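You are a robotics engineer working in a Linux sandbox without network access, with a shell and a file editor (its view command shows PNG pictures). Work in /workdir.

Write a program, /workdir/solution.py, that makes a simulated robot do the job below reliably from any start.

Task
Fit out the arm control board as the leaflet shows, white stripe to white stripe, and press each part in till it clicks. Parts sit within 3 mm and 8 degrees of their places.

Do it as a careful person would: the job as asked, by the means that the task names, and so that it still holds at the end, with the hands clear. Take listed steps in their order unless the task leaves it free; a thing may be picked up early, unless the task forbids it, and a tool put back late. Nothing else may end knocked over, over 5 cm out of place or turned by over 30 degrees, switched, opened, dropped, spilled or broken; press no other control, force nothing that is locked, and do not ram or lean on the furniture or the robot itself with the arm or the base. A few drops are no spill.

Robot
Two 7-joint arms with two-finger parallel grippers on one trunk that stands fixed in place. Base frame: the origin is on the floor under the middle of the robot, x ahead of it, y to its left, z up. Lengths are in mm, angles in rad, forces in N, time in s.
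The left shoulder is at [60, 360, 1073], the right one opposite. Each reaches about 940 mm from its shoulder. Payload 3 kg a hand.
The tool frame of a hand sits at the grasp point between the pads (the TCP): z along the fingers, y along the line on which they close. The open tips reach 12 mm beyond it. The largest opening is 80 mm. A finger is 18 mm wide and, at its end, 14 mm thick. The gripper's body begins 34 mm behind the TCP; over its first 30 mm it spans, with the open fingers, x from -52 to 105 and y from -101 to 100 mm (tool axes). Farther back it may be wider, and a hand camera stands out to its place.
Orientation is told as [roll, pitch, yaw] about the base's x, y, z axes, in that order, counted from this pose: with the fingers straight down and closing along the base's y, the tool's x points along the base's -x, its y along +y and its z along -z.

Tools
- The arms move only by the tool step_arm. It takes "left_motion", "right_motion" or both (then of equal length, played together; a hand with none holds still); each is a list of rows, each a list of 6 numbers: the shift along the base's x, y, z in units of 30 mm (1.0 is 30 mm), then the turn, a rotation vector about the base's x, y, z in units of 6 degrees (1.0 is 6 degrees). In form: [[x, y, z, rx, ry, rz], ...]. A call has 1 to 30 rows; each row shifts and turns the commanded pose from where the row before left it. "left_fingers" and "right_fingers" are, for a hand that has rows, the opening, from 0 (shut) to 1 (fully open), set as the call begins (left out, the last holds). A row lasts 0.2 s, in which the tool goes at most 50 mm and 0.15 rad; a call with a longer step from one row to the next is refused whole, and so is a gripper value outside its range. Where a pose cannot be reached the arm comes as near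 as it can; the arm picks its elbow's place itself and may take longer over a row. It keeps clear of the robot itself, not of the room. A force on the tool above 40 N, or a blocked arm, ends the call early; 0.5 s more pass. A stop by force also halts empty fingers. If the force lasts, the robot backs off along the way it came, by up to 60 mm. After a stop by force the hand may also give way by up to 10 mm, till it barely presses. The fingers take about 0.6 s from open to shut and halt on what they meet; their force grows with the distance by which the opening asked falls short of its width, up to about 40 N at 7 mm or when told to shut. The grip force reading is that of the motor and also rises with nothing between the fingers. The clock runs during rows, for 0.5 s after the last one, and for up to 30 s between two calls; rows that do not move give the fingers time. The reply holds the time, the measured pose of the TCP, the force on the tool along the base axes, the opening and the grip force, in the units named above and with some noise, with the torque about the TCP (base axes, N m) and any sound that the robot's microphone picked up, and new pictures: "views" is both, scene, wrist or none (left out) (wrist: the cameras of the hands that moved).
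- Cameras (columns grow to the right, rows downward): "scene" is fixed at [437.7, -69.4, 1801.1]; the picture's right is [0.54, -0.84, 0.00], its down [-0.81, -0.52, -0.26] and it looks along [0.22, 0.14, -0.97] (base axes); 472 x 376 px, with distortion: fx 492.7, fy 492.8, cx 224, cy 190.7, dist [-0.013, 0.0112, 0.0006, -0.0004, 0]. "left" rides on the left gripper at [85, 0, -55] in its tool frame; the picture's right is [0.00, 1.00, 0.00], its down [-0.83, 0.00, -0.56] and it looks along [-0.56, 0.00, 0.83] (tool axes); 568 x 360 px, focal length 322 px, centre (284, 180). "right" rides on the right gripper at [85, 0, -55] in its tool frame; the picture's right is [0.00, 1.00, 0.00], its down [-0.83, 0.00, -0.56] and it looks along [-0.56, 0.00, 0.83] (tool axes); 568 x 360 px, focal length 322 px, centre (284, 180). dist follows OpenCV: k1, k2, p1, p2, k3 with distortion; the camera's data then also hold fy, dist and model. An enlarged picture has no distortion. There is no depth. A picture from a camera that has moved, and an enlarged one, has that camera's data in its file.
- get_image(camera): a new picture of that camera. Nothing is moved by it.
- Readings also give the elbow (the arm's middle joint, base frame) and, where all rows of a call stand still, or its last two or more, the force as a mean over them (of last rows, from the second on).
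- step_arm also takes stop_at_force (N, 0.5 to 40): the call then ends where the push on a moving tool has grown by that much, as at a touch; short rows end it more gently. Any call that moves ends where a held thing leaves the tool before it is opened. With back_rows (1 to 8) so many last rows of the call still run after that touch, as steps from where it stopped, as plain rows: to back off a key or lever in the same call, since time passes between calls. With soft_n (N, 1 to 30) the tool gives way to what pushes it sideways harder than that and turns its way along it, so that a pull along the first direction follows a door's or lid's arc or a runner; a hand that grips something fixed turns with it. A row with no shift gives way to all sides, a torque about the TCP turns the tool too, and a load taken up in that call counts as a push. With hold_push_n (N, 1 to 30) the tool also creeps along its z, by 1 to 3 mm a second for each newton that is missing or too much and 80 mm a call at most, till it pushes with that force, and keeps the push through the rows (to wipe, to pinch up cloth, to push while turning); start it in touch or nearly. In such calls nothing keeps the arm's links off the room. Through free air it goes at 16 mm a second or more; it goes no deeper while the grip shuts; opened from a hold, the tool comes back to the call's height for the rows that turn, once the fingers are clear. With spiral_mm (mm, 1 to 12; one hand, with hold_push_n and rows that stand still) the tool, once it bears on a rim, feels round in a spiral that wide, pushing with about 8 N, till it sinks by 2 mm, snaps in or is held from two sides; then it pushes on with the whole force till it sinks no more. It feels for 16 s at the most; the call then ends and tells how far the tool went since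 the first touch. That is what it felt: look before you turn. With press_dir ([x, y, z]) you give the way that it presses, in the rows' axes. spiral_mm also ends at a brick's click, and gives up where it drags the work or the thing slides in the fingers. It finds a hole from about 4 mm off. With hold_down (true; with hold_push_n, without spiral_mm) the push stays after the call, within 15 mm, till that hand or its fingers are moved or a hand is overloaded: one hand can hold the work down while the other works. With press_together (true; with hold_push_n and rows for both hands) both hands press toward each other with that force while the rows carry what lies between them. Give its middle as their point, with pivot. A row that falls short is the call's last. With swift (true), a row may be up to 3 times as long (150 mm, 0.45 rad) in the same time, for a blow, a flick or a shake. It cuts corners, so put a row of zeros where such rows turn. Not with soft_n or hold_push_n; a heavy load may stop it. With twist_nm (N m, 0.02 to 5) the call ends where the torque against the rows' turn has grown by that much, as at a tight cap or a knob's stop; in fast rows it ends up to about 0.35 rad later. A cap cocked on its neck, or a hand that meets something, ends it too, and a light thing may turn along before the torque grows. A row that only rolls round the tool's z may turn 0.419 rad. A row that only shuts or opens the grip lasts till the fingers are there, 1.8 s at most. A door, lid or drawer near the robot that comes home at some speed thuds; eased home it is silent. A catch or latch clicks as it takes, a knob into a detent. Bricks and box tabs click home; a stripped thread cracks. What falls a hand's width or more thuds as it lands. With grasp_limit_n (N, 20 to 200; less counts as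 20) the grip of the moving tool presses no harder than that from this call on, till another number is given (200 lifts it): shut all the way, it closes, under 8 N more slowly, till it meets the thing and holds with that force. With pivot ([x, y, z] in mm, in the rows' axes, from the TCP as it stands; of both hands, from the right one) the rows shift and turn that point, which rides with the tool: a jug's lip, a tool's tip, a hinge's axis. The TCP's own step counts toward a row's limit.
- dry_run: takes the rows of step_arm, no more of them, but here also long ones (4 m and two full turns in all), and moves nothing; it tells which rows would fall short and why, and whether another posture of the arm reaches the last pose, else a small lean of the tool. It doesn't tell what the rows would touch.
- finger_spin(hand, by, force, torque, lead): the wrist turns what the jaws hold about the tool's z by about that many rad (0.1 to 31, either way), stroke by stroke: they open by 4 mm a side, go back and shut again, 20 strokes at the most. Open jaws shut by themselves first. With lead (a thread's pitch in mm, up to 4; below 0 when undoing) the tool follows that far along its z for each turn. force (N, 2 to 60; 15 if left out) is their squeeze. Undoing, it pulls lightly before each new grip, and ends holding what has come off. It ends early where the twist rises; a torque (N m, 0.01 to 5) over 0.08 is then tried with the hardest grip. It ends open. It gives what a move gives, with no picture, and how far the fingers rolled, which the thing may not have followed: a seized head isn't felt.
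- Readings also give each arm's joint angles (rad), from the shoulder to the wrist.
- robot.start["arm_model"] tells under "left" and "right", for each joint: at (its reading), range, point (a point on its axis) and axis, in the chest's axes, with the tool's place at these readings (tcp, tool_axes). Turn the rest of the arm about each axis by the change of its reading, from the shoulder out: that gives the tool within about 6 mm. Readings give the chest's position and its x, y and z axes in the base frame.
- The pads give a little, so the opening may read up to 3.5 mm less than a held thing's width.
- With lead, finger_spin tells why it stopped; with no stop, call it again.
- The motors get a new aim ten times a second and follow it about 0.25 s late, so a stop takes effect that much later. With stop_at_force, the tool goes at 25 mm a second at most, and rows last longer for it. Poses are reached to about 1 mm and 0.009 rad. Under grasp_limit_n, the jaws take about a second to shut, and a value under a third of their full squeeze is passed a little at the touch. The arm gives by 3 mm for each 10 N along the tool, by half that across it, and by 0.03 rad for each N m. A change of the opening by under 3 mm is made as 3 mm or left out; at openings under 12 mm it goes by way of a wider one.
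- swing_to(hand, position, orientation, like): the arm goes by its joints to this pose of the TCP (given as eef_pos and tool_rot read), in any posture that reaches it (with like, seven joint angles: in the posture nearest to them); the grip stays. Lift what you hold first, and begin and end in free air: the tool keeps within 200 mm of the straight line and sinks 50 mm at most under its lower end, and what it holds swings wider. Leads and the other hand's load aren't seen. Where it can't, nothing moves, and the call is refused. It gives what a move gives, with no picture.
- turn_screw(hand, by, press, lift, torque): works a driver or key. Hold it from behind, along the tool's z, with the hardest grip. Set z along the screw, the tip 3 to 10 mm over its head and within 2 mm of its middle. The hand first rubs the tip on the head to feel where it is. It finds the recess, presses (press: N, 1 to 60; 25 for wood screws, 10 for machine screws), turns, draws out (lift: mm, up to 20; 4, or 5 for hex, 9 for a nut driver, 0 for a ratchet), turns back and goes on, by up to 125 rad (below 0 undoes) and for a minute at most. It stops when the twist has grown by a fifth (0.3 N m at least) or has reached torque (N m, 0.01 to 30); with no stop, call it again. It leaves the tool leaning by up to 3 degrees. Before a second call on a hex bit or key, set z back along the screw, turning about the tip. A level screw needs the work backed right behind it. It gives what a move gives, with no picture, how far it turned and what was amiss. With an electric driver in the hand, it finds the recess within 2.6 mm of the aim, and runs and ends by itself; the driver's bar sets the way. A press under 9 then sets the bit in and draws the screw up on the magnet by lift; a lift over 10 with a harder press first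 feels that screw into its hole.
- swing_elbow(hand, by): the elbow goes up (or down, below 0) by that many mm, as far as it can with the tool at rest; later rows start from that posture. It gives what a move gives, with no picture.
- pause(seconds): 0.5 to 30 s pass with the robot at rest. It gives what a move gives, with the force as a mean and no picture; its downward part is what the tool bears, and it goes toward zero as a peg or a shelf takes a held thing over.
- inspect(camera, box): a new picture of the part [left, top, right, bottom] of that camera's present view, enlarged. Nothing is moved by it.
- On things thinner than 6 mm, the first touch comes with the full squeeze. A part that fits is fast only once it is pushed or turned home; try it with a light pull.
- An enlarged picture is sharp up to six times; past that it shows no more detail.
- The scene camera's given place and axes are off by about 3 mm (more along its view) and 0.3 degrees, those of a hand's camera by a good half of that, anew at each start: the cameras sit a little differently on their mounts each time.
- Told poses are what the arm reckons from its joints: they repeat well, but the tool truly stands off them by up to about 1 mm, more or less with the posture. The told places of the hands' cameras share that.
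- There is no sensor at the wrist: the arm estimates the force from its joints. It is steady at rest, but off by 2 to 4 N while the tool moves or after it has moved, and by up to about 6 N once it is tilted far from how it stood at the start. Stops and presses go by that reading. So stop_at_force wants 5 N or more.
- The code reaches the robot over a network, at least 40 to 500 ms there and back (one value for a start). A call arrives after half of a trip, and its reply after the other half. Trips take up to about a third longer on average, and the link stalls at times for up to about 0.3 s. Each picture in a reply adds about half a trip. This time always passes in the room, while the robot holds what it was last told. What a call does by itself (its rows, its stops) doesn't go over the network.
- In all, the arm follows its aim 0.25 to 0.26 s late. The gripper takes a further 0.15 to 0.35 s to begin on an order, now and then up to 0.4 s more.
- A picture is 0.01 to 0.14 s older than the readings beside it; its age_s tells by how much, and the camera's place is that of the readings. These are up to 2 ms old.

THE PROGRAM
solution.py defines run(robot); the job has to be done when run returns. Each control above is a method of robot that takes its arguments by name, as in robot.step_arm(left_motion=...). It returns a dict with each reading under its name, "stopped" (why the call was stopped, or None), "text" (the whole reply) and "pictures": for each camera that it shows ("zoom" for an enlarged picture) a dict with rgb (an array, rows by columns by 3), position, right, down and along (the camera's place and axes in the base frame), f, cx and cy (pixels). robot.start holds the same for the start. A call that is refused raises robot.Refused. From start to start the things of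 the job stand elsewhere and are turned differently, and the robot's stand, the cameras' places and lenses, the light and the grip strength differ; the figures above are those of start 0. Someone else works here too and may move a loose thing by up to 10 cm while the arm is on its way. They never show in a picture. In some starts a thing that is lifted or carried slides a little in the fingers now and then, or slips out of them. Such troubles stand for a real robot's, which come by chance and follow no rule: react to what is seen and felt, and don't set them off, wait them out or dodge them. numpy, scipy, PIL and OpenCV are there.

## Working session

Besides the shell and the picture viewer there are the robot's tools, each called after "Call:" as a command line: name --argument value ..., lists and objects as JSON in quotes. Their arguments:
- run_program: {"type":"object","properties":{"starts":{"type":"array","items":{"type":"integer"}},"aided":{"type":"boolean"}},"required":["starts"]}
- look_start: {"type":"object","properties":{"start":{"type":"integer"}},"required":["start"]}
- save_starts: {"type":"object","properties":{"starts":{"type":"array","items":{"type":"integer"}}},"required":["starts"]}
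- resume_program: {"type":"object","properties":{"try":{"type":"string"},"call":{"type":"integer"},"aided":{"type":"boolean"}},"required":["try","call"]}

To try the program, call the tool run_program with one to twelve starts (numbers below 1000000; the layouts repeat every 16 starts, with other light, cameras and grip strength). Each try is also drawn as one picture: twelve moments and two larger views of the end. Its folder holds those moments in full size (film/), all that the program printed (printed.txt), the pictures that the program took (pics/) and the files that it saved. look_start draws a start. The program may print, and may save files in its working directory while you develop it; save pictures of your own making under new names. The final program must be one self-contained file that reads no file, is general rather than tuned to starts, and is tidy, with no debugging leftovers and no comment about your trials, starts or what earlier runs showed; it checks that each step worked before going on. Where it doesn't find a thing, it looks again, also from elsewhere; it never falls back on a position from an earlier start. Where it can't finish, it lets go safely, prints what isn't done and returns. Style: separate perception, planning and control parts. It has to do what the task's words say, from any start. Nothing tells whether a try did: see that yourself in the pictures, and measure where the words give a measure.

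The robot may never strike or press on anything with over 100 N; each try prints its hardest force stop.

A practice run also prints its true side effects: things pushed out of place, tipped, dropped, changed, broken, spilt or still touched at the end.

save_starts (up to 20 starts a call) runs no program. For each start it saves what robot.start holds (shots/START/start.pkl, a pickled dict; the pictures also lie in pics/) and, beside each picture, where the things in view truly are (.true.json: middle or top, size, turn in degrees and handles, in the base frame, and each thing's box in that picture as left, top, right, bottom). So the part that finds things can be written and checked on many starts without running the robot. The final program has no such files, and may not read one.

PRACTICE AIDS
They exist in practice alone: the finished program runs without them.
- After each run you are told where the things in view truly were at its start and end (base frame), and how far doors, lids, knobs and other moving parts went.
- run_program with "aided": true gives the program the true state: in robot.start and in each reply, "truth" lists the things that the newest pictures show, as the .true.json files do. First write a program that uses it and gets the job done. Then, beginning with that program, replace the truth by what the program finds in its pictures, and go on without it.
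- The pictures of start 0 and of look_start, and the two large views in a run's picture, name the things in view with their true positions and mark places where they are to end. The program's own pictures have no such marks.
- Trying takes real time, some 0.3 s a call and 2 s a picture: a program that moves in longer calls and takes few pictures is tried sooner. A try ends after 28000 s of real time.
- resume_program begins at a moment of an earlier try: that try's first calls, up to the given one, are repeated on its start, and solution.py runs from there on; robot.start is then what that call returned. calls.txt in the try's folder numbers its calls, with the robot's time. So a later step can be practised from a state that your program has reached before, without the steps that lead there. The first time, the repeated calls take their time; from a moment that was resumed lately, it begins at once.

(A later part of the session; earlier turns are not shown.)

```bash
cd /workdir; cat src/55_grasp.py src/27_hand.py; cat dev/tail.py dev/build.py dev/ck.py dev/ed.py
```

```text
PLAY, GIVE, LEAST_OPENING = 2.0, 2.0, 12.5
STANDOFF = 45.0


@dataclass
class Grasps:
    """Rows of grasps.

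    tools: the hand's pose in the frame of the part.  family: shared by grasps that differ by a shift alone.
    area: what each pad bears on.  lever: how far that lies beside the axis along which the part is pressed home.
    """
    tools: np.ndarray
    width: np.ndarray
    family: np.ndarray
    area: np.ndarray
    lever: np.ndarray
    cost: np.ndarray
    number: np.ndarray

    @staticmethod
    def stack(groups):
        columns = [np.concatenate(column) for column in zip(*groups)]
        return Grasps(*columns, np.arange(len(columns[0])))

    def __getitem__(self, index):
        return Grasps(*(column[index] for column in vars(self).values()))

    def __len__(self):
        return len(self.width)

    def charged(self, cost):
        """The grasps at a higher cost, cheapest first, without those that cost too much."""
        total = self.cost + cost
        order = np.argsort(total, kind="stable")
        return replace(self, cost=total)[order[total[order] < 50]]

    def hands(self, play=PLAY):
        """The boxes that the hand fills while it closes from some play on each side."""
        opening = np.maximum(self.width + 2 * play, LEAST_OPENING)
        return hand_boxes(opening, (opening - self.width) / 2).placed(self.tools)


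def pad_points():
    """Points on a pad's face, as (x, z), with the area that each stands for; two grooves cross the face."""
    x, z = (a.ravel() for a in np.meshgrid(np.arange(-8.25, 8.3, 1.1), np.arange(-5.1, 11.5, 1.1)))
    area = 1.21 * np.where((np.abs(x) < 3) | (np.abs(z - 3) < 3), 0.4, 1.0) * (np.abs(x) + z < 17.8)
    return np.column_stack([x, z]), area


@cache
def grasps_of(kind):
    """All grasps in which the pads squeeze two opposite faces of a part and touch nothing else of it."""
    points, areas = pad_points()
    found = []
    faces = [(Boxes.from_limits(box), "xyz".index(name)) for box, names in kind.grips for name in names]
    for (box, axis), angle in itertools.product(faces, range(0, 360, 15)):
        closing = np.eye(3)[axis]
        along = from_rotvec(np.radians(angle) * closing) @ np.roll(closing, 1)
        axes = np.column_stack([np.cross(closing, along), closing, along])
        step = (1.0 if angle % 90 == 0 else 1.5) * (2 if kind is FAN else 1)
        wide, _, deep = box.half @ np.abs(axes)
        sideways = np.arange(0, wide + 6.5, step)
        depths = deep - 0.45 - TIP - step * np.arange(-8 // step, 2 * deep / step)
        offsets = np.array(list(itertools.product(np.r_[-sideways[:0:-1], sideways], depths)))
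        spots = (offsets[:, None] + points) @ axes[:, ::2].T
        bearing = np.clip(np.where(closing, 9, box.half - np.abs(spots)).min(2) + 0.5, 0, 1) * areas
        area = bearing.sum(1)
        middle = box.centre + (bearing[..., None] * spots).sum(1) / np.maximum(area, 1e-6)[:, None]
        lever = np.linalg.norm(middle[:, :2] * (1, 1) if axis < 2 else np.full((len(area), 1), 99.0), axis=1)
        tools, width = pose(box.centre + offsets @ axes[:, ::2].T, axes), 2 * box.half[axis]
        hand = Boxes.from_limits(hand_limits(width + 12.4, 6) + (-0.8, 0.8, 0, 0, -30, 0.6))
        good = area > 7
        good[good] = gaps(hand.placed(tools[good]), kind.boxes, 1).min(1) > 0
        for roll in (0, 180):
            same = np.ones(good.sum())
            found.append((tools[good] @ pose(rotation=turn("z", roll)), width * same, len(found) * same,
                          area[good], lever[good], 0 * same))
    return Grasps.stack(found)


def pinches_of(part):
    """Grasps from above across whatever stands out of a part as it lies, good enough to move it elsewhere."""
    shape = part.kind.shape
    points = np.vstack([shape.corners, shape.edge_points[:900]]) - shape.middle
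    leans = ((0, 0), (0, 18), (0, -18), (0, 35), (0, -35), (15, 0), (-15, 0), (30, 0), (-30, 0))
    found = []
    for yaw, tilt in itertools.product(np.arange(0, 180, 7.5), leans):
        axes = part.pose[:3, :3].T @ Rotation.from_euler("ZXY", (yaw, *tilt), degrees=True).as_matrix() @ DOWNWARD
        x, y, z = (points @ axes).T
        depths = z.max() - 0.4 - TIP - np.array([0, 1, 2, 3.5, 5, 7, 9, 12])
        offsets = np.array(list(itertools.product(np.arange(-8, 9, 2.0), depths)))
        beside, ahead = np.abs(x - offsets[:, :1]), z - offsets[:, 1:]
        on_pad = (beside < PAD_HALF + 0.7) & (ahead > PAD_BACK) & (ahead < TIP + 0.5)
        well_on = (beside < PAD_HALF - 1.6) & (ahead > PAD_BACK + 2) & (ahead < TIP - 1.3)
        reach, spans = [], []
        for outward in pair(y):
            reach.append(np.where(on_pad, outward, -99).max(1))
            touch = well_on & (outward > reach[-1][:, None] - 0.7)
            spans.append([[np.where(touch, way * along, -999).max(1) for way in pair(1)] for along in (x, z)])
        first, second = np.array(spans)
        apart = np.linalg.norm((-first - second[:, ::-1]).max(1).clip(0), axis=0)
        width = reach[0] + reach[1]
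        skew = np.degrees(np.arctan2(apart, width))
        good = (skew < 33) & (width > 4) & (width < 66)
        middles = np.column_stack([offsets[:, 0], (reach[1] - reach[0]) / 2, offsets[:, 1]])
        tools, width = pose(shape.middle + middles[good] @ axes.T, axes), width[good]
        cost = (skew / 20) ** 2 + (offsets[:, 0] / 10) ** 2 + 0.07 * (depths[0] - offsets[:, 1])
        cost = cost[good] + 1 + (tilt[0] / 35) ** 2
        for roll in (0, 180):
            same = np.ones(len(width))
            found.append((tools @ pose(rotation=turn("z", roll)), width, len(found) * same, 30 * same, 99 * same, cost))
    return Grasps.stack(found)


def tightness(gap, scale):
    """Cost of passing things at a gap; none from 2.5 times the scale on."""
    return np.where(gap > 0.15 * scale, (scale / np.maximum(gap, 1e-3) - 0.4).clip(0), np.inf)


def crowding(hands, obstacles):
    """Cost of hands among obstacles.  The fingertips may come down very near what lies below them."""
    cost = np.full(len(hands.centre), np.inf)
    obstacles = obstacles.near(hands.centre[:, 0].mean(0), 330) if len(cost) else obstacles
    free = np.flatnonzero(gaps(hands[:, :4], obstacles, 1).min(1, initial=1) > 0.2)
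    raised = hands[free]
    raised.centre[:, :4] += 3 * UP
    gap = gaps(raised, obstacles, 10)
    cost[free] = tightness(gap[:, :8].min(1, initial=9), 1.25) + tightness(gap[:, 8:].min(1, initial=99) - 1.5, 3.3)
    return cost


def strain(arm, tools, obstacles):
    """Cost of reaching these poses and of backing off from them."""
    ends = np.concatenate([tools, shifted(backed(tools, 25), 25 * UP)])
    joints, room = arm.chain.solve(ends)
    clear = gaps(arm_boxes(arm, ends, joints, hand_boxes(20)[:0]), obstacles, 20).min(1)
    room = np.where(clear > 12, room, -1).reshape(2, -1).min(0)
    across = (-arm.sign * tools[:, 1, 3] - 170).clip(0) / 120
    return np.where(room > 0.04, 4 * (0.3 - room).clip(0) + across, np.inf)


def by_family(grasps, judge):
    """A cost judged on the first grasp of each family alone."""
    if not len(grasps):
        return np.zeros(0)
    _, first, member = np.unique(grasps.family, return_index=True, return_inverse=True)
    return judge(grasps[first])[member]


def lean(tools):
    """How far the fingers point away from straight down, in degrees."""
    return np.degrees(np.arccos(np.clip(-tools[..., 2, 2], -1, 1)))


def picking_grasps(arm, part, grasps, obstacles):
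    """Those of the grasps by which an arm can pick a part up."""
    tilt = lean(part.pose @ grasps.tools)
    grasps = grasps.charged(np.where(tilt < 62, 0.5 * (tilt / 40) ** 2 + 22 / grasps.area, np.inf))
    grasps = grasps.charged(by_family(grasps, lambda some: strain(arm, part.pose @ some.tools, obstacles)))
    return grasps.charged(crowding(replace(grasps, tools=part.pose @ grasps.tools).hands(), obstacles))


def pressing_grasps(arm, grasps, seat_poses, obstacles):
    """Those of the grasps with which an arm can press a part into one of these poses."""
    tilt = lean(grasps.tools)
    grasps = grasps.charged(np.where(tilt < 47, (tilt / 30) ** 2 + 50 / grasps.area + (grasps.lever / 4) ** 2, np.inf))
    grasps = grasps[grasps.cost < 7]
    costs = []
    for frame in seat_poses:
        cost = by_family(grasps, lambda some: strain(arm, frame @ some.tools, obstacles))
        near = np.isfinite(cost)
        cost[near] += crowding(replace(grasps, tools=frame @ grasps.tools)[near].hands(2.5), obstacles)
        costs.append(cost)
    return grasps.charged(np.min(costs, 0))


def plan_station(giver, taker, give, take, bench):
    """A pose of the part at which both arms can hold it with these grasps, and its cost; None if there is none."""
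    across = unit(take.tools[:3, 2] - give.tools[:3, 2])
    above = unit(-take.tools[:3, 2] - give.tools[:3, 2] + 1e-3 * (give.tools[:3, 0] + give.tools[:3, 1]))
    above = unit(above - across * (above @ across))
    level = np.array([giver.sign * np.cross(across, above), giver.sign * across, above])
    angles = list(itertools.product((0, -25, 25, -50, 50), (0, -20, 20), range(0, 360, 20)))
    rotations = Rotation.from_euler("ZXY", angles, degrees=True).as_matrix() @ level
    rotations = rotations[np.maximum(lean(rotations @ give.tools[:3, :3]), lean(rotations @ take.tools[:3, :3])) < 102]
    obstacles = bench.obstacles()
    hands = [hand_boxes(grasp.width + 12) for grasp in (give, take)]
    for height in (110, 150, 200):
        places = apply(bench.board, [(-110, 0, height), (-30, 0, height)])
        places[:, 1] *= 0.3
        frames = pose(places[:, None], rotations).reshape(-1, 4, 4)
        for grasp, hand in zip((give, take), hands):
            frames = frames[gaps(hand.placed(frames @ grasp.tools), obstacles, 20).min(1, initial=20) > 16]
        cost, arms = np.zeros(len(frames)), []
        for arm, grasp, hand in zip((giver, taker), (give, take), hands):
            if not len(frames):
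                break
            tools = np.concatenate([frames @ grasp.tools, backed(frames @ grasp.tools, STANDOFF)])
            joints, room = arm.chain.solve(tools)
            arms.append(arm_boxes(arm, tools[:len(frames)], joints[:len(frames)], hand))
            clear = gaps(arms[-1][:, -2:], obstacles, 20).min(1) > 18
            room = room.reshape(2, -1).min(0)
            away = np.abs(joints[:len(frames)] - arm.chain.REST).sum(1)
            cost += np.where(clear & (room > 0.1), 3 * (0.4 - room).clip(0) + 0.05 * away, np.inf)
        for index in np.argsort(cost)[:12]:
            ours, theirs = (boxes[index] for boxes in arms)
            if cost[index] < 9 and min(gaps(ours[-2:], theirs, 30).min(), gaps(theirs[-2:], ours, 30).min()) > 20:
                return frames[index], cost[index] + (height - 110) / 200
    return None


@dataclass
class Pass:
    """A hand-over: the two grasps, and the pose of the part meanwhile."""
    give: Grasps
    take: Grasps
    station: np.ndarray
    cost: float


def holding_boxes(grasp):
    """The boxes, in the part's frame, that a hand fills while it holds a part and lets go of it."""
    return hand_boxes(grasp.width + 6, 3 + GIVE / 2).placed(grasp.tools)


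def meeting_cost(holding, takes):
    """Cost of the nearness of one hand, given as boxes in the part's frame, to the hands of other grasps."""
    gap = gaps(takes.hands(3.0), holding, 8)
    return tightness(gap[:, :8].min(1, initial=9) - 0.6, 1.3) + tightness(gap[:, 8:].min(1, initial=9) - 2, 2.0)


def thinned(grasps, count):
    """At most so many of the grasps of each family, spread over the cheapest of each sideways offset or depth."""
    local = np.round((grasps.tools[:, None, :3, 3] @ grasps.tools[:, :3, :3])[:, 0, ::2], 1)
    keep = np.zeros(len(grasps), bool)
    for column in local.T:
        keep[np.unique(np.column_stack([grasps.family, column]), axis=0, return_index=True)[1]] = True
    return grasps[keep][:count]


def plan_pass(giver, taker, gives, takes, bench, ceiling=12.0):
    """The cheapest hand-over from one of these grasps to one of those; None if none stays below the ceiling."""
    takes, pairs, best = thinned(takes, 400), [], ceiling
    for give in thinned(gives, 500):
        rivals = takes[give.cost + takes.cost < min(best + 0.8, ceiling)]
        if not len(rivals):
            break
        rivals = rivals[rivals.tools[:, :3, 2] @ give.tools[:3, 2] < 0.3]
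        rivals = rivals.charged(give.cost + meeting_cost(holding_boxes(give), rivals))
        for index in np.unique(rivals.family, return_index=True)[1]:
            pairs.append((rivals.cost[index], give, rivals[index]))
            best = min(best, rivals.cost[index])
    plan, tried = None, set()
    for cost, give, take in sorted(pairs, key=lambda entry: entry[0]):
        if cost + 0.3 > (plan.cost if plan else ceiling) or len(tried) > 7:
            break
        if (give.family, take.family) not in tried:
            tried.add((give.family, take.family))
            station = plan_station(giver, taker, give, take, bench)
            if station and (plan is None or cost + station[1] < plan.cost):
                plan = Pass(give, take, station[0], cost + station[1])
    return plan

# The hand, in its tool frame.
TIP, PAD_BACK, PAD_HALF, WIDEST = 12.0, -5.7, 8.8, 80.0
DOWNWARD = np.diag([-1.0, 1.0, -1.0])
FINGER = np.array([(-6.6, 6.6, 0, 14.3, 10, TIP), (-PAD_HALF, PAD_HALF, 0, 14.3, PAD_BACK, 10),
                   (-10, 10, 8, 21.5, -15, PAD_BACK), (-11.2, 11.2, 12.5, 29, -37, -15)])
PALM = np.array([(-23, 23, -103, 103, -100, -36), (-53, -26, -17, 17, -87, -47), (74, 112, -14, 14, -86, -48),
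                 (23, 80, -5, 5, -104, -64), (-48, 48, -48, 48, -215, -100), (-50, 10, -90, 90, -150, -105)], float)


def hand_limits(opening, travel=0.0):
    """Limits of the boxes of hands, the fingers' first; these also fill the travel over which each one closes."""
    opening, travel = np.broadcast_arrays(np.asarray(opening, float), travel)
    fingers = np.broadcast_to(FINGER, opening.shape + FINGER.shape).copy()
    fingers[..., 2] += (opening / 2 - travel)[..., None]
    fingers[..., 3] += (opening / 2)[..., None]
    mirrored = fingers * (1, 1, -1, -1, 1, 1)
    both = np.stack([fingers, mirrored], -2).reshape(opening.shape + (8, 6))
    return np.concatenate([both, np.broadcast_to(PALM, opening.shape + PALM.shape)], -2)


def hand_boxes(opening, travel=0.0):
    return Boxes.from_limits(hand_limits(opening, travel))


def finger_solids(opening):
    """Both fingers; each solid is given by its rings of (half width, inner face, outer face, z)."""
    tip = ((8.8, 9.2), (7.25, 10.75), (5.4, 11.8))
    finger = ((BLACK, [(x, 0, 9.43, z) for x, z in ((8.77, -5.64), *tip)]),
              (WHITE, [(x, 9.43, 14.27, z) for x, z in ((8.85, -6), *tip)]),
              (WHITE, [(8.85, 8.1, 14.27, -6), (11.1, 17.6, 29.1, -24)]))
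    return [(colour, np.array([(x, side * (opening / 2 + y), z) for half, *faces, z in rings
                               for x in pair(half) for y in faces]))
            for colour, rings in finger for side in (-1, 1)]


@cache
def finger_shape(opening):
    return Shape(finger_solids(opening))


@cache
def hand_shape(opening):
    """The hand, to tell what it hides."""
    rest = [slab(OTHER, limits) for limits in hand_limits(opening)[6:]]
    return Shape(finger_solids(opening) + rest, spacing=50)


# ---- development wrapper ----
import time as _time, pickle as _pickle, os as _os, io as _io, traceback as _tb, re as _re
np.set_printoptions(precision=1, suppress=True, linewidth=200)
_S = dict(n=0, t0=_time.time(), truth=None, shown=0, tt=0.0, calltime=0.0)
import builtins as _b, resource as _res
_LOG = open('log.txt', 'a') if not globals().get('OFFLINE') else __import__('sys').stdout
def say(*a):
    _b.print(f"[{_S['n']} {_time.time()-_S['t0']:.0f}s]", *(f'{x:.2f}' if isinstance(x, (float, np.floating)) else x for x in a), flush=True, file=_LOG)
def print(*a, **k):
    _b.print(*a, **k)
    if _LOG is not __import__('sys').stdout: _b.print(*a, file=_LOG, flush=True)
def _final(job):
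    try:
        b = job.bench.board[:3, 3]; arm = job.scout.aim(b, ABOVE, 260, ABOVE[:, 2] // 1)
        v = arm.picture(b, 235); x, y = np.meshgrid(np.arange(80, -80, -.4), np.arange(115, -115, -.4), indexing='ij')
        cv2.imwrite('dbg/final.jpg', cv2.remap(v.rgb[..., ::-1], v.project(apply(job.bench.board, np.stack([x, y, 0 * x + 12], -1))).astype(np.float32), None, cv2.INTER_CUBIC))
        _pickle.dump((job.bench.board, _S['truth']), open('dbg/final.pkl', 'wb'))
    except Exception as e: say('no final', e)
def _truth_off(part):
    T = [t for t in _S['truth'] or [] if max(t['size']) < 100]
    if not T: return ''
    t = min(T, key=lambda t: np.linalg.norm(t['centre'] - part.middle))
    return f"| true {t['name'][:8]} {part.middle - t['centre']} tilt {np.degrees(np.arccos(part.pose[2,2].clip(-1,1))):.0f}/{t.get('tilt')}"
def show(tag, part, views, point, before=None):
    _S['shown'] += 1; ims = []
    for v in views:
        im = v.rgb[..., ::-1].copy()
        if part is not None:
            s = Scan(v, part.kind.shape, part.pose, .7, 4000)
            if len(s.index):
                t = s.match(part.pose, np.zeros(3), 1.5 * s.step)[2]
                for (u, w), q in zip(v.project(s.points), t):
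                    if 0 <= u < im.shape[1] and 0 <= w < im.shape[0]: cv2.circle(im, (int(u*16), int(w*16)), 10, (0,255,255) if q > .4 else (0,0,255), -1, cv2.LINE_8, 4)
        ims.append(im)
    _os.makedirs('dbg', exist_ok=True); cv2.imwrite(f"dbg/{_S['n']:04d}_{tag}.jpg", np.hstack(ims), [cv2.IMWRITE_JPEG_QUALITY, 85])
    if part is None: return say(tag, 'none at', point)
    d = '' if before is None else f'moved {part.middle - before.middle} {difference(part.pose, before.pose)[1]:.0f}deg'
    say(tag, len(views), part.kind.name[:10], part.middle, f'sc {part.score:.0f} sup {part.support:.2f} like {part.likeness:.2f} riv {part.rival:.2f}', d, _truth_off(part))
_NAMED = {**{'k%d' % i: k for i, k in enumerate(KINDS)}, **{'s%d' % i: s for i, s in enumerate(sum(STEPS, []))}, 'BOARD': BOARD, 'PADS': PADS, 'GROUND': GROUND, 'LEAFLET': LEAFLET}
_SAVED = {}
class _P(_pickle.Pickler):
    def persistent_id(s, o):
        for n, x in _NAMED.items():
            if o is x: return n
        if isinstance(o, _Robot): return 'robot'
        if isinstance(o, View):
            if id(o) not in _SAVED:
                name = _os.path.abspath(f'ck/v{len(_SAVED)}.pkl'); _SAVED[id(o)] = (name, o)
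                _pickle.dump(dict(rgb=cv2.imencode('.png', o.rgb)[1], f=o.focal, cx=o.centre[0]+.5, cy=o.centre[1]+.5, camera=o.camera, gains=o.gains, screens=[(next((n for n, x in _NAMED.items() if sh is x or sh is getattr(x, 'shape', None)), None), fr) for sh, fr in o.screens], ground=[fr for _, fr in o.ground]), open(name, 'wb'))
            return 'view:' + _SAVED[id(o)][0]
        if isinstance(o, type) and globals().get(o.__name__) is o: return 'cls:' + o.__name__
class _U(_pickle.Unpickler):
    def persistent_load(s, n):
        if n == 'robot': return _S.get('robot')
        if n.startswith('cls:'): return globals()[n[4:]]
        if n.startswith('view:'):
            d = _pickle.load(open(n[5:], 'rb')); d['rgb'] = cv2.imdecode(d['rgb'], 1)
            return View(d, d['camera'], d['gains'], [(getattr(_NAMED[k], 'shape', _NAMED[k]), fr) for k, fr in d['screens'] if k], [(GROUND, fr) for fr in d['ground']])
        return _NAMED[n]
def _plain(o, skip=()): return {k: v for k, v in vars(o).items() if k not in skip}
def checkpoint(job):
    _os.makedirs('ck', exist_ok=True)
    pp = lambda p: p and dict(vars(p))
    st = dict(board=job.bench.board, leaflet=job.bench.leaflet, loose=[pp(p) for p in job.bench.loose], fitted=[pp(p) for p in job.bench.fitted],
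              arms=[dict(_plain(a, ('robot', 'bench', 'other', 'chain', 'held', 'lens', 'reading')), held=pp(a.held)) for a in job.arms],
              reading={k: v for k, v in job.arms[0].reading.items() if k != 'pictures'}, job=_plain(job, ('bench', 'arms', 'scout', 'handler')), start=_S['start'], n=_S['n'])
    with open(f"ck/{_S['n']}.pkl", 'wb') as f: _P(f).dump(st)
def restore(path, robot):
    st = _U(open(path, 'rb')).load(); robot.start = _S['start'] = st['start']; job = Job(robot); b = job.bench
    b.board, b.leaflet, b.loose, b.fitted = st['board'], st['leaflet'], [Part(**p) for p in st['loose']], [Part(**p) for p in st['fitted']]
    for a, d in zip(job.arms, st['arms']): d.pop('rest', 0); vars(a).update(d); a.held = d['held'] and Part(**d['held']); a.reading = st['reading']
    vars(job).update(st['job']); _S['n'] = 0; say('restored', path)
    return job
class _Robot:
    def __init__(s, r): s.r = r; s.start = r.start; s.Refused = r.Refused
    def __getattr__(s, n):
        def f(**k):
            t = _time.time(); r = getattr(s.r, n)(**k); _S['n'] += 1; _S['calltime'] += _time.time() - t
            if r.get('truth'): _S['truth'] = r['truth']
            odd = [l for l in r['text'].split('\n') if l and not _re.match(r'(time_s|left|right|chest|truth)', l)] if n == 'step_arm' else []
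            odd = [o for o in odd if not o.startswith('stops so far')]
            if r['stopped'] or odd: say('  >>', r['stopped'] and r['stopped'].split('; the commanded')[0], '|', ' / '.join(o for o in odd if o != r['stopped'])[:300])
            return r
        return f
_run = run
def run(robot):
    robot = _S['robot'] = _Robot(robot); _S['t0'] = _time.time()
    if 'arm_model' in robot.start:
        _S['start'] = dict(robot.start, pictures={k: dict(p, rgb=np.zeros(p['rgb'].shape[:2] + (0,))) for k, p in robot.start['pictures'].items()})
    try:
        if RESUME:
            job = restore(RESUME, robot); job.scout.prepare = lambda: None; sv = job.scout.survey
            job.scout.survey = lambda *a, **k: None if k.get('rounds') == 2 and not a else sv(*a, **k)
            try: job.work()
            except Trouble as t: print('Stopped', t)
            job.finish()
        else: _run(robot)
    except SystemExit: pass
    except Exception: print(_tb.format_exc())
    say('END calltime', _S['calltime'], 'cpu', _time.process_time(), 'MB', _res.getrusage(0).ru_maxrss // 1024)
import sys,glob
src=''.join(open(f).read() for f in sorted(glob.glob('/workdir/src/*.py')))
if sys.argv[1]=='final':
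    src=''.join(l for l in src.splitlines(True) if '#DBG' not in l)
else:
    resume=next((a for a in sys.argv[2:] if a.endswith('.pkl')),None)
    src+=open('/workdir/dev/tail.py').read()+f'\nRESUME={resume and "/workdir/"+resume!r}\n'+''.join(open('/workdir/dev/'+a).read() for a in sys.argv[2:] if a.endswith('.py'))
compile(src,'solution.py','exec'); open('/workdir/solution.py','w').write(src); print(len(src.splitlines()),'lines')
from lib import *
OFFLINE=True
exec(compile(open('/workdir/dev/tail.py').read(),'tail','exec'),globals())
class _F:
    class Refused(Exception): pass
    start=None
def job_at(run,n):
    fs=sorted(glob.glob(f'/workdir/runs/{run}/ck/[0-9]*.pkl'),key=lambda f:int(f.split('/')[-1][:-4]))
    f=[f for f in fs if int(f.split('/')[-1][:-4])<=n][-1]
    return restore(f,_F())
SEATS=sum(STEPS,[])
def sub(path, old, new, count=1):
    path='/workdir/src/'+path if '/' not in path else path
    s=open(path).read(); assert old in s, (path, old); open(path,'w').write(s.replace(old,new,count))
def between(path, start, end, new):
    path='/workdir/src/'+path
    s=open(path).read(); a=s.index(start); b=s.index(end,a) if end else len(s); open(path,'w').write(s[:a]+new+s[b:])
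```

```bash
cd /workdir; cat dev/x2.py; ls runs/021_start26; head -c 5000 runs/021_start26/log.txt; echo; head -c 3000 runs/021_start26/printed.txt
```

```text
_cmd = Arm.command
def _clean(t): return [l for l in t.split('\n') if not _re.match(r'(left|right)_|chest|truth|time_s', l)]
def _command(self, control, **o):
    k = self.side + '_motion'
    if k in o and len(o[k]) > 8 and 'stop_at_force' not in o:
        d = self.robot.dry_run(**{k: o[k]}); say('DRY', self.side, len(o[k]), {a: b for a, b in d.items() if a not in ('pictures', 'truth')} if _S['n'] < 3 else d['text'])
    _cmd(self, control, **o)
    say('TEXT', self.reading['stopped'], _clean(self.reading['text']))
    if _S['n'] > 34: raise SystemExit
Arm.command = _command
calls.txt
ck
dbg
film
film.png
log.txt
pics
printed.txt
solution.py
[0 0s] restored /workdir/runs/020_start26/ck/326.pkl
[0 2s] INSERT right purple stepper driver at (14, 78) on the board
[1 4s] DRY left 17 {'stopped': None, 'text': 'every row is in reach', 'every row is in reach': ''}
[2 6s] TEXT None ["left joints allow a turn about the tool's z of: [2.967, -2.793]"]
[3 6s] DRY right 27 every row is in reach
[4 10s] TEXT None ["right joints allow a turn about the tool's z of: [4.712, -1.745]"]
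[5 11s] DRY left 29 left hand would fall short: row 16, 17, 18, 21, 22, 23, 24, 25, 27, 28 (row 16: the arm would meet the other arm; short by 13.0 mm and 0.07 rad; another posture of the arm reaches the last pose)
[6 13s] TEXT None ['left hand out of reach, approached as far as the arm can: row 16 (row 16: the arm would meet the other arm; short by 13.0 mm and 0.07 rad)', "left joints allow a turn about the tool's z of: [3.316, -2.269]"]
[6 13s] short left 259.45 69.17 [ 0.2 -0.2  0.2  2.7 -1.   1.2 -0.2] [408.  371.2 952.3]
[7 14s] DRY left 17 every row is in reach
[8 17s] TEXT None ["left joints allow a turn about the tool's z of: [3.665, -1.92]"]
[10 19s] examine 2 purple ste [559.6 162.6 810.7] sc 2418 sup 0.66 like 0.77 riv 0.00 moved [-0.1 -0.3 -0.2] 0deg 
[10 19s] hover off [-0.2 -0.1 26.9] 0.40
[11 20s] TEXT None ["right joints allow a turn about the tool's z of: [4.712, -1.745]"]
[12 22s] TEXT None ["right joints allow a turn about the tool's z of: [0.698, -1.745]"]
[13 22s] TEXT None ["right joints allow a turn about the tool's z of: [0.524, -1.745]"]
[14 23s] TEXT None ["right joints allow a turn about the tool's z of: [0.524, -1.745]"]
[15 24s] TEXT None ["right joints allow a turn about the tool's z of: [0.524, -1.745]"]
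[16 24s] TEXT None ["right joints allow a turn about the tool's z of: [0.524, -1.745]"]
[18 26s] examine 2 purple ste [558.  163.  782.8] sc 2209 sup 0.68 like 0.78 riv 0.00 moved [-1.4 -0.1 -0.9] 0deg 
[18 26s] hover off [-1.7  0.5 -1. ] 0.51
[19 27s] TEXT None ["right joints allow a turn about the tool's z of: [0.698, -1.745]"]
[20 28s] TEXT None ["right joints allow a turn about the tool's z of: [0.698, -1.745]"]
[22 30s] examine 2 purple ste [561.2 162.4 784.9] sc 2138 sup 0.66 like 0.79 riv 0.00 moved [ 1.3 -0.   0.9] 1deg 
[22 30s] hover off [ 1.1 -0.3  1.1] 0.58
[23 31s] TEXT None ["right joints allow a turn about the tool's z of: [0.524, -1.745]"]
[24 32s] DRY left 29 left hand would fall short: row 6, 7, 8, 9, 10, 11, 12, 13, 14, 15, 16, 17, 18, 19, 20, 21, 22, 23, 24, 25 (row 6: the arm would meet the other arm; short by 20.0 mm and 0.105 rad; another posture of the arm reaches the last pose)
[25 34s] TEXT None ['left hand out of reach, approached as far as the arm can: row 6 (row 6: the arm would meet the other arm; short by 20.0 mm and 0.105 rad)', "left joints allow a turn about the tool's z of: [0.698, 0.0]"]
[25 34s] short left 534.14 136.38 [ 0.4  0.   0.5  2.8 -1.5  1.2 -0. ] [391.3 193.8 898.2]
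[26 34s] DRY left 24 left hand would fall short: row 1, 2, 3, 4, 5, 6, 7, 8, 9, 10, 11, 12, 13, 14, 15, 16, 17, 18, 19, 20, 21, 22 (row 1: the arm would meet the other arm; short by 36.0 mm and 0.0 rad; another posture of the arm reaches the last pose)
[27 35s] TEXT None ['left hand out of reach, approached as far as the arm can: row 1 (row 1: the arm would meet the other arm; short by 36.0 mm and 0.0 rad)', "left joints allow a turn about the tool's z of: [0.698, 0.0]"]
[27 35s] short left 534.33 136.38 [ 0.4  0.   0.5  2.8 -1.5  1.2 -0. ] [391.3 193.6 898.2]
[28 36s] TEXT None ["left joints allow a turn about the tool's z of: [3.491, -2.094]"]
[29 37s] TEXT None ['left hand out of reach, approached as far as the arm can: row 4 (row 4: the arm would meet the other arm; short by 9.0 mm and 0.0 rad)', "left joints allow a turn about the tool's z of: [2.443, 0.0]"]
[29 37s] short left 125.30 0.00 [ 0.5 -0.1  0.5  2.8 -1.3  1.2 -0.1] [367.5 178.6 934.7]
[30 38s] TEXT None ["left joints allow a turn about the tool's z of: [2.443, 0.0]"]
[30 38s] swing left [ 0.5 -0.1  0.5  2.8 -1.3  1.2 -0.1] [367.6 178.5 934.7]
[31 40s] TEXT None []
[31 40s] swung [-0.6  0.1  0.   2.1  0.   0.9 -0.6] [ 520.1  700.4 1009.9]
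[32 40s] DRY right 9 every row is in reach
[33 42s] TEXT None ["right joints allow a turn about the tool's z of: [4.712, -1.745]"]
[33 42s]    push [0.1 0.  1. ] [-1.8  1.7  2.4] 11.7
[34 43s] TEXT None ["right joints allow a turn about the tool's z of: [4.712, -1.745]"]
[34 43s]    push [0.1 0.3 0.8] [-4.7 -1.8 11.2] 11.7
[35 44s]   >> None | heard: snap
[35 44s] TEXT None ["right joints allow a turn about the tool's z of: [4.712, -1.745]", 'heard: snap']
[35 44s] END calltime 37.78 cpu 6.39 MB 202
```

```bash
cd /workdir; grep -h -c short runs/020*/log.txt; grep -h -B2 -A3 short runs/020_start26/log.txt | cut -c1-220 | head -70; head -c 1500 runs/020_start26/calls.txt
```

```text
34
7
1
14
5
6
19
5
6
16
[324 547s] take left 0.56 closed 11.70 width 13.00 [ 2.2 -0.3  2.4] [-0.3  1.1  1.2]
[326 549s] INSERT right purple stepper driver at (14, 78) on the board
[329 559s] short left 259.23 69.40 [ 0.2 -0.2  0.2  2.7 -1.   1.2 -0.2] [407.8 371.  952.1]
[332 564s] examine 2 purple ste [559.5 163.  810.8] sc 2406 sup 0.66 like 0.77 riv 0.00 moved [-0.2 -0.3  0. ] 0deg | true stepper  [ 0.5 -0.   0.8] tilt 0/0
[332 564s] hover off [-0.4  0.3 27. ] 0.29
[340 574s] examine 2 purple ste [560.6 162.3 783.8] sc 2025 sup 0.66 like 0.80 riv 0.00 moved [ 0. -0.  0.] 1deg | true stepper  [ 0.6 -0.7  0.8] tilt 1/0
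[340 574s] hover off [ 0.6 -0.3 -0. ] 0.61
[345 579s] short left 533.33 136.40 [ 0.4  0.   0.5  2.8 -1.5  1.2 -0. ] [391.2 194.7 898.1]
[346 581s] short left 533.51 136.54 [ 0.4  0.   0.5  2.8 -1.5  1.2 -0. ] [391.3 194.5 898. ]
[348 583s] short left 122.40 0.13 [ 0.5 -0.1  0.5  2.8 -1.3  1.2 -0.1] [368.2 178.6 937.6]
[349 584s] swing left [ 0.5 -0.1  0.5  2.8 -1.3  1.2 -0.1] [368.3 178.6 937.6]
[350 586s] swung [-0.7  0.1  0.1  2.1 -0.   0.9 -0.6] [ 520.4  700.  1010.2]
[351 588s]    push [-0.1  0.6  1.4] [-0.1 -0.3  4.8] 11.7
--
[541 908s] examine 2 processor  [505.7 162.8 781. ] sc 1454 sup 0.70 like 0.86 riv 0.07 moved [-0.3 -0.  -0.1] 0deg | true processo [ 0.7 -0.2  1. ] tilt 0/0
[541 908s] hover off [-0.1  0.1  0.2] 0.35
[542 910s] short right 868.15 172.41 [ 0.6  0.7  0.7  2.2 -2.1  1.4 -0.3] [400.2 143.8 843.6]
[543 911s] short right 868.29 172.41 [ 0.6  0.7  0.7  2.2 -2.1  1.4 -0.3] [400.3 143.9 843.4]
[545 914s] short right 196.30 0.16 [ 0.6  0.6  0.7  2.2 -2.   1.4 -0.3] [372.2 141.3 863.7]
[546 915s] swing right [ 0.6  0.6  0.7  2.2 -2.   1.4 -0.3] [372.2 141.4 863.8]
[547 919s] swung [-0.6  0.1 -0.   2.1  0.   0.9 -0.6] [ 519.8 -700.3 1010.1]
[548 921s]    push [ 0.3 -0.2  3.2] [-1.2  3.8 11.1] 11.7
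1 2.4 s step_arm
2 5.3 s step_arm
3 5.5 s get_image
4 5.7 s inspect
5 6.0 s inspect
6 8.6 s step_arm
7 8.8 s get_image
8 10.8 s step_arm
9 10.9 s get_image
10 15.5 s step_arm
11 19.4 s step_arm
12 19.6 s get_image
13 19.8 s inspect
14 20.1 s inspect
15 22.1 s step_arm
16 22.3 s get_image
17 23.9 s step_arm
18 24.0 s get_image
19 26.7 s step_arm
20 26.9 s get_image
21 31.3 s step_arm
22 31.4 s inspect
23 31.7 s inspect
24 31.9 s inspect
25 32.1 s inspect
26 32.4 s inspect
27 32.6 s inspect
28 35.1 s step_arm
29 35.3 s inspect
30 38.5 s step_arm
31 38.7 s inspect
32 44.0 s step_arm
33 44.1 s inspect
34 46.8 s step_arm
35 47.0 s inspect
36 51.0 s step_arm
37 51.1 s inspect
38 54.4 s step_arm
39 54.5 s inspect
40 58.6 s step_arm
41 58.8 s inspect
42 61.5 s step_arm
43 61.6 s inspect
44 64.9 s step_arm
45 65.1 s inspect
46 68.0 s step_arm
47 68.1 s inspect
48 71.9 s step_arm
49 72.0 s inspect
50 74.3 s step_arm
51 74.5 s inspect
52 78.8 s step_arm
53 78.9 s inspect
54 82.2 s step_arm
55 82.4 s inspect
56 85.7 s step_arm
57 85.9 s inspect
58 88.9 s step_arm
59 89.1 s inspect
60 94.1 s step_arm
61 94.2 s inspect
62 97.9 s step_arm
63 98.1 s inspect
64 101.9 s step_arm
65 102.0 s inspect
66 105.1 s step_arm
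67 105.3 s inspect
68 110.9 s step_arm
69 111.0 s inspect
70 114.1 s step_arm
71 114.2 s inspect
72 119.1 s step_arm
73 119.3 s inspect
74 119.5 s inspect
75 119.7 s inspect
76 120.0 s inspect
77 120.2 s inspect
78 120.5 s inspect
79 122.8 s step_arm
80 123.0 s inspect
81 125.7 s 
```

```bash
cd /workdir; grep -n -h "wiggle" runs/0{18,19,20}*/log.txt | wc -l; for r in runs/0{18,19,20}*; do if grep -q wiggle $r/log.txt; then echo == $r; grep -B3 -A4 wiggle $r/log.txt | cut -c1-170; fi; done | head -150
```

```text
25
== runs/020_start25
[618 1111s] examine 2 network mo [551.6 -32.  779.9] sc 1015 sup 0.50 like 0.64 riv 0.00 moved [ 0.  -0.2  0. ] 0deg | true network  [ 0.6  0.  -0.1] tilt 0/0
[618 1111s] hover off [ 0.1 -0.2  0. ] 0.12
[620 1117s]    push [0.7 0.1 4.9] [-1.7 -0.7 11.2] 28.9
[621 1119s]    wiggle [0.6 0.1 4.8] [-6.1 -3.6 22.6]
[622 1122s]   >> None | heard: snap
[622 1122s]    push [ 0.   0.3 -0.6] [-0.6  0.  11.3] 28.9
[623 1123s]    eased [ 0.1  0.3 -0.5] [ 2.   1.4 -1.3]
[626 1127s] seated 1 network mo [551.8 -31.3 770.5] sc 960 sup 0.68 like 0.76 riv 0.00 moved [ 0.3  0.5 -0.3] 2deg | true network  [ 0.8  0.7 -0.5] tilt 2/2
== runs/020_start26
[198 343s] examine 2 motor plug [599.4 121.9 783.1] sc 522 sup 0.60 like 0.65 riv 0.00 moved [-0.1 -0.4 -0.2] 0deg | true motor pl [ 1.4  2.9 -0.9] tilt 0/1
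[198 343s] hover off [-0.5 -0.8 -0.2] 0.14
[201 347s]    push [0.9 0.2 3.7] [-1.3 -1.6  7.6] 8.6
[202 349s]    wiggle [1.  0.3 3.7] [-3.8 -4.1 15. ]
[203 351s]    push [0.3 2.9 0.3] [1.2 4.3 9.3] 8.6
[204 352s]   >> None | heard: snap
[204 352s]    push [ 0.4  3.  -3.3] [-3.6 -0.1 11.5] 8.6
[205 353s]    eased [ 0.4  3.1 -3.1] [ 0.5 -0.1 -0.6]
--
[573 969s] examine 2 network mo [501.6 118.1 781.2] sc 754 sup 0.47 like 0.62 riv 0.00 moved [0.  0.2 0.1] 2deg | true network  [0.6 0.1 1.2] tilt 1/1
[573 969s] hover off [-0.1  0.2  0.4] 1.53
[576 976s]    push [0.5 0.7 4.3] [-5.2  4.3 16. ] 28.6
[577 978s]    wiggle [0.4 0.3 3.9] [-5.   1.3 23.3]
[578 982s]   >> None | heard: snap
[578 982s]    push [-0.2  0.4 -0.6] [ 0.1 -1.  14.2] 28.6
[579 983s]    eased [-0.2  0.4 -0.6] [ 2.5 -2.2  0.9]
[582 986s] seated 1 network mo [501.8 117.5 771.3] sc 1174 sup 0.73 like 0.80 riv 0.00 moved [-0.  -0.3 -0.4] 1deg | true network  [ 0.8 -0.5  0.3] tilt 1/1
== runs/020_start27
[601 972s] examine 2 relay [651.6 -77.  783.7] sc 1419 sup 0.63 like 0.46 riv 0.00 moved [-0.1 -0.2 -0.2] 0deg | true plug-in  [0.6 0.  0.7] tilt 0/0
[601 972s] hover off [ 0.3 -0.5 -0.1] 0.40
[606 981s]    push [0.9 0.  4.8] [-0.2  1.7  7.4] 14.4
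[607 982s]    wiggle [ 0.9 -0.1  4.8] [-4.4  4.8 16.5]
[608 986s]   >> None | heard: snap
[608 986s]    push [ 0.2 -0.1 -0.5] [-3.4  2.1  9.8] 14.4
[609 987s]    eased [ 0.2 -0.1 -0.5] [0.5 1.3 0.3]
[612 991s] seated 1 relay [651.4 -76.2 775. ] sc 1060 sup 0.67 like 0.55 riv 0.00 moved [0.1 0.3 0.2] 0deg | true plug-in  [0.4 0.8 1. ] tilt 0/0
--
[649 1063s] examine 2 relay [ 651.7 -116.5  783.7] sc 2220 sup 0.64 like 0.69 riv 0.00 moved [0.2 0.3 0. ] 0deg | true plug-in  [-0.3  0.5  0.7] tilt 0/0
[649 1063s] hover off [ 0.3  0.  -0. ] 0.07
[651 1072s]    push [0.7 0.1 5.2] [0.  1.4 9.2] 18.3
[652 1074s]    wiggle [0.5 0.1 5.1] [-3.2  2.8 17.6]
[653 1078s]   >> None | heard: snap
[653 1078s]    push [-0.1  0.  -0.3] [-1.5  1.4 10.3] 18.3
[654 1079s]    eased [-0.   0.  -0.2] [1.4 0.1 1.9]
[657 1083s] seated 1 relay [ 651.4 -116.7  774.4] sc 1608 sup 0.76 like 0.86 riv 0.00 moved [ 0.  -0.1 -0.3] 0deg | true plug-in  [0.4 0.3 0.4] tilt 0/0
--
[749 1255s] examine 2 10 A fuse [ 715.5 -148.9  782.3] sc 568 sup 0.66 like 0.71 riv 0.00 moved [0.1 0.1 0.1] 1deg | true blade fu [0.5 0.1 1.3] tilt 1/1
[749 1255s] hover off [-0.1 -0.4  0. ] 0.56
[755 1266s]    push [0.1 1.  5.3] [-4.2  0.2 11.1] 3.9
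[756 1267s]    wiggle [0.3 0.8 5. ] [-6.1 -1.6 19.9]
[757 1271s]   >> None | heard: snap
[757 1271s]    push [-0.4 -0.2 -0.3] [-3.   0.2  9. ] 3.9
[758 1272s]    eased [-0.3 -0.2 -0.2] [-0.1  3.7  0.6]
[761 1276s] seated 1 10 A fuse [ 715.3 -148.7  773.4] sc 615 sup 0.75 like 0.77 riv 0.00 moved [-0.1 -0.2  0.2] 1deg | true blade fu [0.3 0.3 1.4] tilt 1/0
== runs/020_start29
[484 770s] examine 2 purple ste [708.   -7.3 782. ] sc 1961 sup 0.58 like 0.69 riv 0.00 moved [-1.   0.6 -0.9] 1deg | true stepper  [-2.  -0.3 -2. ] tilt 0/0
[484 770s] hover off [-0.7  0.6 -0.9] 0.47
[490 780s]    push [0.3 0.4 3.7] [-2.9 -2.1  9.4] 11.7
[491 781s]    wiggle [0.3 0.4 3.7] [-4.7 -2.1 15.7]
[492 783s]    push [-0.5  1.   2.8] [-5.  -0.6 13. ] 11.7
[493 784s]    push [-0.7  1.   2.7] [-3.5 -2.4 19.1] 11.7
[494 785s]    push [-1.   1.   2.5] [-5.4 -0.9 26.5] 11.7
[495 787s]    push [-1.2  1.   2.5] [-7.  -3.3 33.2] 11.7
--
[506 805s] examine 2 purple ste [708.   -8.  782.4] sc 2248 sup 0.60 like 0.74 riv 0.00 moved [-0.5 -0.1 -0.4] 1deg | true stepper  [-2.  -1.  -0.6] tilt 1/0
[506 805s] hover off [-0.4 -0.  -0.6] 1.07
[512 815s]    push [0.9 0.6 4.2] [-0.5 -1.   8.1] 11.7
[513 816s]    wiggle [0.9 0.6 4.2] [-5.2 -3.6 17.1]
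[514 818s]    push [2.  1.  4.3] [-0.9 -1.1 14.8] 11.7
[515 819s]    wiggle [2.  1.  4.3] [-4.6 -3.  22. ]
[516 821s]    push [2.3 1.5 4.2] [-2.   0.9 21.8] 11.7
[517 823s]    wiggle [2.3 1.5 4.2] [-4.1 -1.6 30. ]
[518 825s]    push [3.2 2.1 4.1] [ 0.5 -1.1 27.5] 11.7
[519 826s]    wiggle [3.3 2.1 4.1] [-4.4 -2.6 33.8]
[520 828s]    push [3.9 2.4 4.1] [-0.5 -0.1 32.9] 12.1
[521 829s]    wiggle [3.9 2.4 4.1] [-2.5 -1.4 36.4]
[522 830s]   >> stopped in row 2 (right hand): the force on the tool passed its limit at 40 N (the readings are from after the stop) | 
[522 830s] short right 26.00 1.18 [ 0.2  1.1  0.4  1.2 -0.4  1.  -2.5] [719.7  -4.8 796.6]
[522 830s]    push [5.  2.3 4. ] [-0.3 -0.6  2.9] 12.1
[523 831s]    eased [5.  2.3 4. ] [-0.2 -0.6  2.8]
--
[542 869s] examine 2 purple ste [708.2  -8.4 782.8] sc 2228 sup 0.62 like 0.74 riv 0.00 moved [-0.4  0.1  0. ] 1deg | true stepper  [-1.8 -1.4 -1.2] tilt 1/0
[542 869s] hover off [-0.2 -0.3 -0.2] 0.81
[548 879s]    push [-0.6 -0.2  4.2] [-3.7 -2.5  9.9] 12.1
[549 881s]    wiggle [-0.7 -0.2  4.2] [-5.  -2.2 16.4]
[550 883s]   >> None | heard: snap
[550 883s]    push [-1.1  0.2 -1. ] [-1.8  0.7  8.5] 12.1
[551 884s]    eased [-1.1  0.2 -1. ] [2.  3.1 1.4]
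[554 887s] seated 1 purple ste [708.9  -7.9 774.1] sc 1211 sup 0.63 like 0.71 riv 0.00 moved [0.2 0.1 0.1] 1deg | true stepper  [-0.1 -0.9  0.1] tilt 0/0
--
[654 1092s] examine 2 relay [650.3  22.7 783.2] sc 1593 sup 0.64 like 0.48 riv 0.00 moved [0.1 0.1 0.2] 0deg | true plug-in  [ 0.3 -1.3  0.2] tilt 0/0
[654 1092s] hover off [-0.4  0.6  0.2] 0.53
[660 1102s]    push [0.8 0.1 4.7] [-1.5  1.  11.5] 14.4
[661 1103s]    wiggle [0.8 0.1 4.7] [-4.6  3.2 19.3]
[662 1107s]   >> None | heard: snap
[662 1107s]    push [ 0.2 -0.  -0.1] [ 0.1  3.4 12. ] 14.4
[663 1109s]    eased [ 0.3 -0.  -0.1] [2.  1.3 3.3]
[666 1112s] seated 1 relay [650.8  22.3 774.1] sc 1055 sup 0.64 like 0.57 riv 0.00 moved [0.1 0.2 0.2] 0deg | true plug-in  [-0.2 -0.7  0.1] tilt 0/0
--
[717 1243s] swing left [-1.9  1.5  1.8  1.9 -1.4  1.8  0.1] [ 519.4  700.2 1009. ]
[718 1247s] swung [-0.7  0.1  0.1  2.1 -0.   0.9 -0.6] [ 519.8  700.6 1009.9]
[719 1249s]    push [0.7 0.  5. ] [-2.6 -3.6 13.1] 17.9
[720 1251s]    wiggle [0.5 0.  4.9] [-3.1 -2.3 20.1]
[721 1255s]   >> None | heard: snap
[721 1255s]    push [ 0.   0.2 -0.3] [1.5 0.4 9.1] 17.9
[722 1257s]    eased [ 0.1  0.2 -0.3] [ 0.8 -1.2  0.7]
[725 1261s] seated 1 relay [651.  -17.7 774. ] sc 1294 sup 0.70 like 0.57 riv 0.00 moved [0.3 0.2 0.1] 0deg | true plug-in  [-0.  -0.7  0. ] tilt 0/0
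== runs/020_start31
[606 1088s] examine 2 network mo [600.5  17.7 779.7] sc 922 sup 0.52 like 0.61 riv 0.00 moved [-0.2  0.2  0.1] 0deg | true network  [-0.5 -0.3  0.7] tilt 0/0
[606 1088s] hover off [ 0.3  0.2 -0.3] 0.07
[611 1097s]    push [ 0.7 -0.   4.8] [-2.7  3.6 13.4] 28.8
[612 1099s]    wiggle [ 0.6 -0.   4.7] [-5.3  3.9 21.1]
[613 1103s]   >> None | heard: snap
[613 1103s]    push [-0.   0.1 -0. ] [ 0.  -0.3 11.6] 28.8
[614 1104s]    eased [-0.   0.1 -0. ] [ 1.3 -1.5  0.8]
[617 1109s] seated 1 network mo [600.3  17.5 770.6] sc 1056 sup 0.72 like 0.80 riv 0.00 moved [ 0.1 -0.  -0.4] 0deg | true network  [-0.7 -0.5  0.6] tilt 0/0
--
[655 1199s] examine 2 relay [599.6 -26.7 783.4] sc 1567 sup 0.64 like 0.45 riv 0.00 moved [ 0.1  0.6 -0.3] 0deg | true plug-in  [-0.4 -0.7  0.4] tilt 0/0
[655 1199s] hover off [-0.7  0.7  0.4] 0.33
[658 1209s]    push [0.8 0.  4.6] [-1.9  2.4 13.6] 14.5
[659 1212s]    wiggle [0.7 0.  4.6] [-4.2  2.8 20.8]
[660 1216s]   >> None | heard: snap
[660 1216s]    push [ 0.3  0.1 -0.5] [-2.1  1.5 11.8] 14.5
[661 1218s]    eased [ 0.3  0.1 -0.5] [1.1 0.2 2.1]
[664 1222s] seated 1 relay [600.4 -27.1 774.3] sc 995 sup 0.64 like 0.54 riv 0.00 moved [0.1 0.4 0.3] 0deg | true plug-in  [-0.6 -0.1  0.3] tilt 0/0
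== runs/020_start36
[135 255s] examine 1 motor plug [699.3  63.5 783. ] sc 1233 sup 0.68 like 0.72 riv 0.00 moved [-0.1  0.3 -0.2] 2deg | true motor pl [-0.7 -0.5  1. ] tilt 2/1
[135 255s] hover off [0.4 0.7 0.2] 1.96
[137 257s]    push [-0.5  1.   5.8] [-5.2 -0.4  9.9] 20.9
[138 259s]    wiggle [-0.5  1.1  5.6] [-7.  -2.9 18.3]
[139 261s]   >> None | heard: snap
[139 261s]    push [-0.5  0.7  0.3] [-0.6 -2.3  9. ] 20.9
[140 263s]    eased [-0.3  0.6  0.3] [-0.3  0.4  0.1]
[143 266s] seated 1 motor plug [698.9  63.2 774. ] sc 864 sup 0.77 like 0.83 riv 0.00 moved [-0.4  0.3  0.1] 1deg | true motor pl [-0.1 -0.8  1. ] tilt 1/0
== runs/020_start39
[218 360s] examine 1 motor plug [698.  123.  782.7] sc 935 sup 0.63 like 0.70 riv 0.00 moved [-0.1  0.  -0.1] 0deg | true motor pl [-0.  -0.   0.7] tilt 0/1
[218 360s] hover off [-0.6 -0.4  0. ] 0.35
[223 364s]    push [0.3 1.1 4.7] [-3.3 -1.1 10. ] 20.9
[224 365s]    wiggle [0.2 1.1 4.6] [-3.1 -2.4 15.9]
[225 368s]   >> None | heard: snap
[225 368s]    push [ 0.3  0.3 -0.2] [-1.  -1.3 10.3] 20.9
[226 368s]    eased [ 0.3  0.3 -0.2] [ 2.6 -0.1  1.8]
[229 371s] seated 1 motor plug [698.6 123.7 773.6] sc 995 sup 0.69 like 0.65 riv 0.00 moved [-0.   0.2 -0.1] 0deg | true motor pl [-0.4  0.7  0.6] tilt 0/0
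--
[286 460s] examine 2 motor plug [698.6  83.2 783. ] sc 877 sup 0.73 like 0.81 riv 0.00 moved [-0.   0.2 -0.1] 0deg | true motor pl [-0.4  0.2  1. ] tilt 0/0
[286 460s] hover off [ 0.  -0.3  0.3] 0.23
[291 467s]    push [0.  0.9 4.1] [-4.  -1.   8.4] 8.7
[292 468s]    wiggle [0.  0.8 3.9] [-4.8 -2.9 15.9]
[293 471s]   >> None | heard: snap
[293 471s]    push [ 0.   0.5 -0.7] [-1.   0.6  8.2] 8.7
```

```bash
cd /workdir; grep -h ">>" runs/020*/log.txt | sed 's/^\[[^]]*\]//' | cut -c1-90 | sort | uniq -c | sort -rn | head -20; grep -h "on the board: " runs/020*/log.txt | sed 's/.*board: //' | sort | uniq -c
```

```text
    160    >> None | heard: snap
      1    >> stopped in row 9 (right hand): the held thing left the tool | 
      1    >> stopped in row 6 (right hand): the force on the tool changed by as much as was asked
      1    >> stopped in row 2 (right hand): the force on the tool passed its limit at 40 N (the r
      1    >> stopped in row 19 (right hand): the held thing left the tool | 
      1    >> stopped in row 13 (left hand): the force on the tool passed its limit at 40 N (the r
      1    >> stopped in row 13 (left hand): the force on the tool changed by as much as was asked
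      1    >> stopped in row 11 (right hand): the force on the tool changed by as much as was aske
      1    >> stopped in row 11 (left hand): the held thing left the tool | 
      1    >> stopped in row 10 (right hand): the arm was blocked (arm near the robot's body) | 
      1    >> stopped in row 1 (left hand): the held thing left the tool | 
      1    >> stopped (left hand): the arm was blocked (arm near the other arm) | 
      1 something is in the way of the part
      1 the 10 A fuse slipped from the fingers
      3 the arm was stopped on its way
      1 the fingers did not close on the part
      2 the motor plug slipped from the fingers
      1 the other hand did not close on the part
      2 the part did not click
      1 the purple stepper driver slipped from the fingers
```

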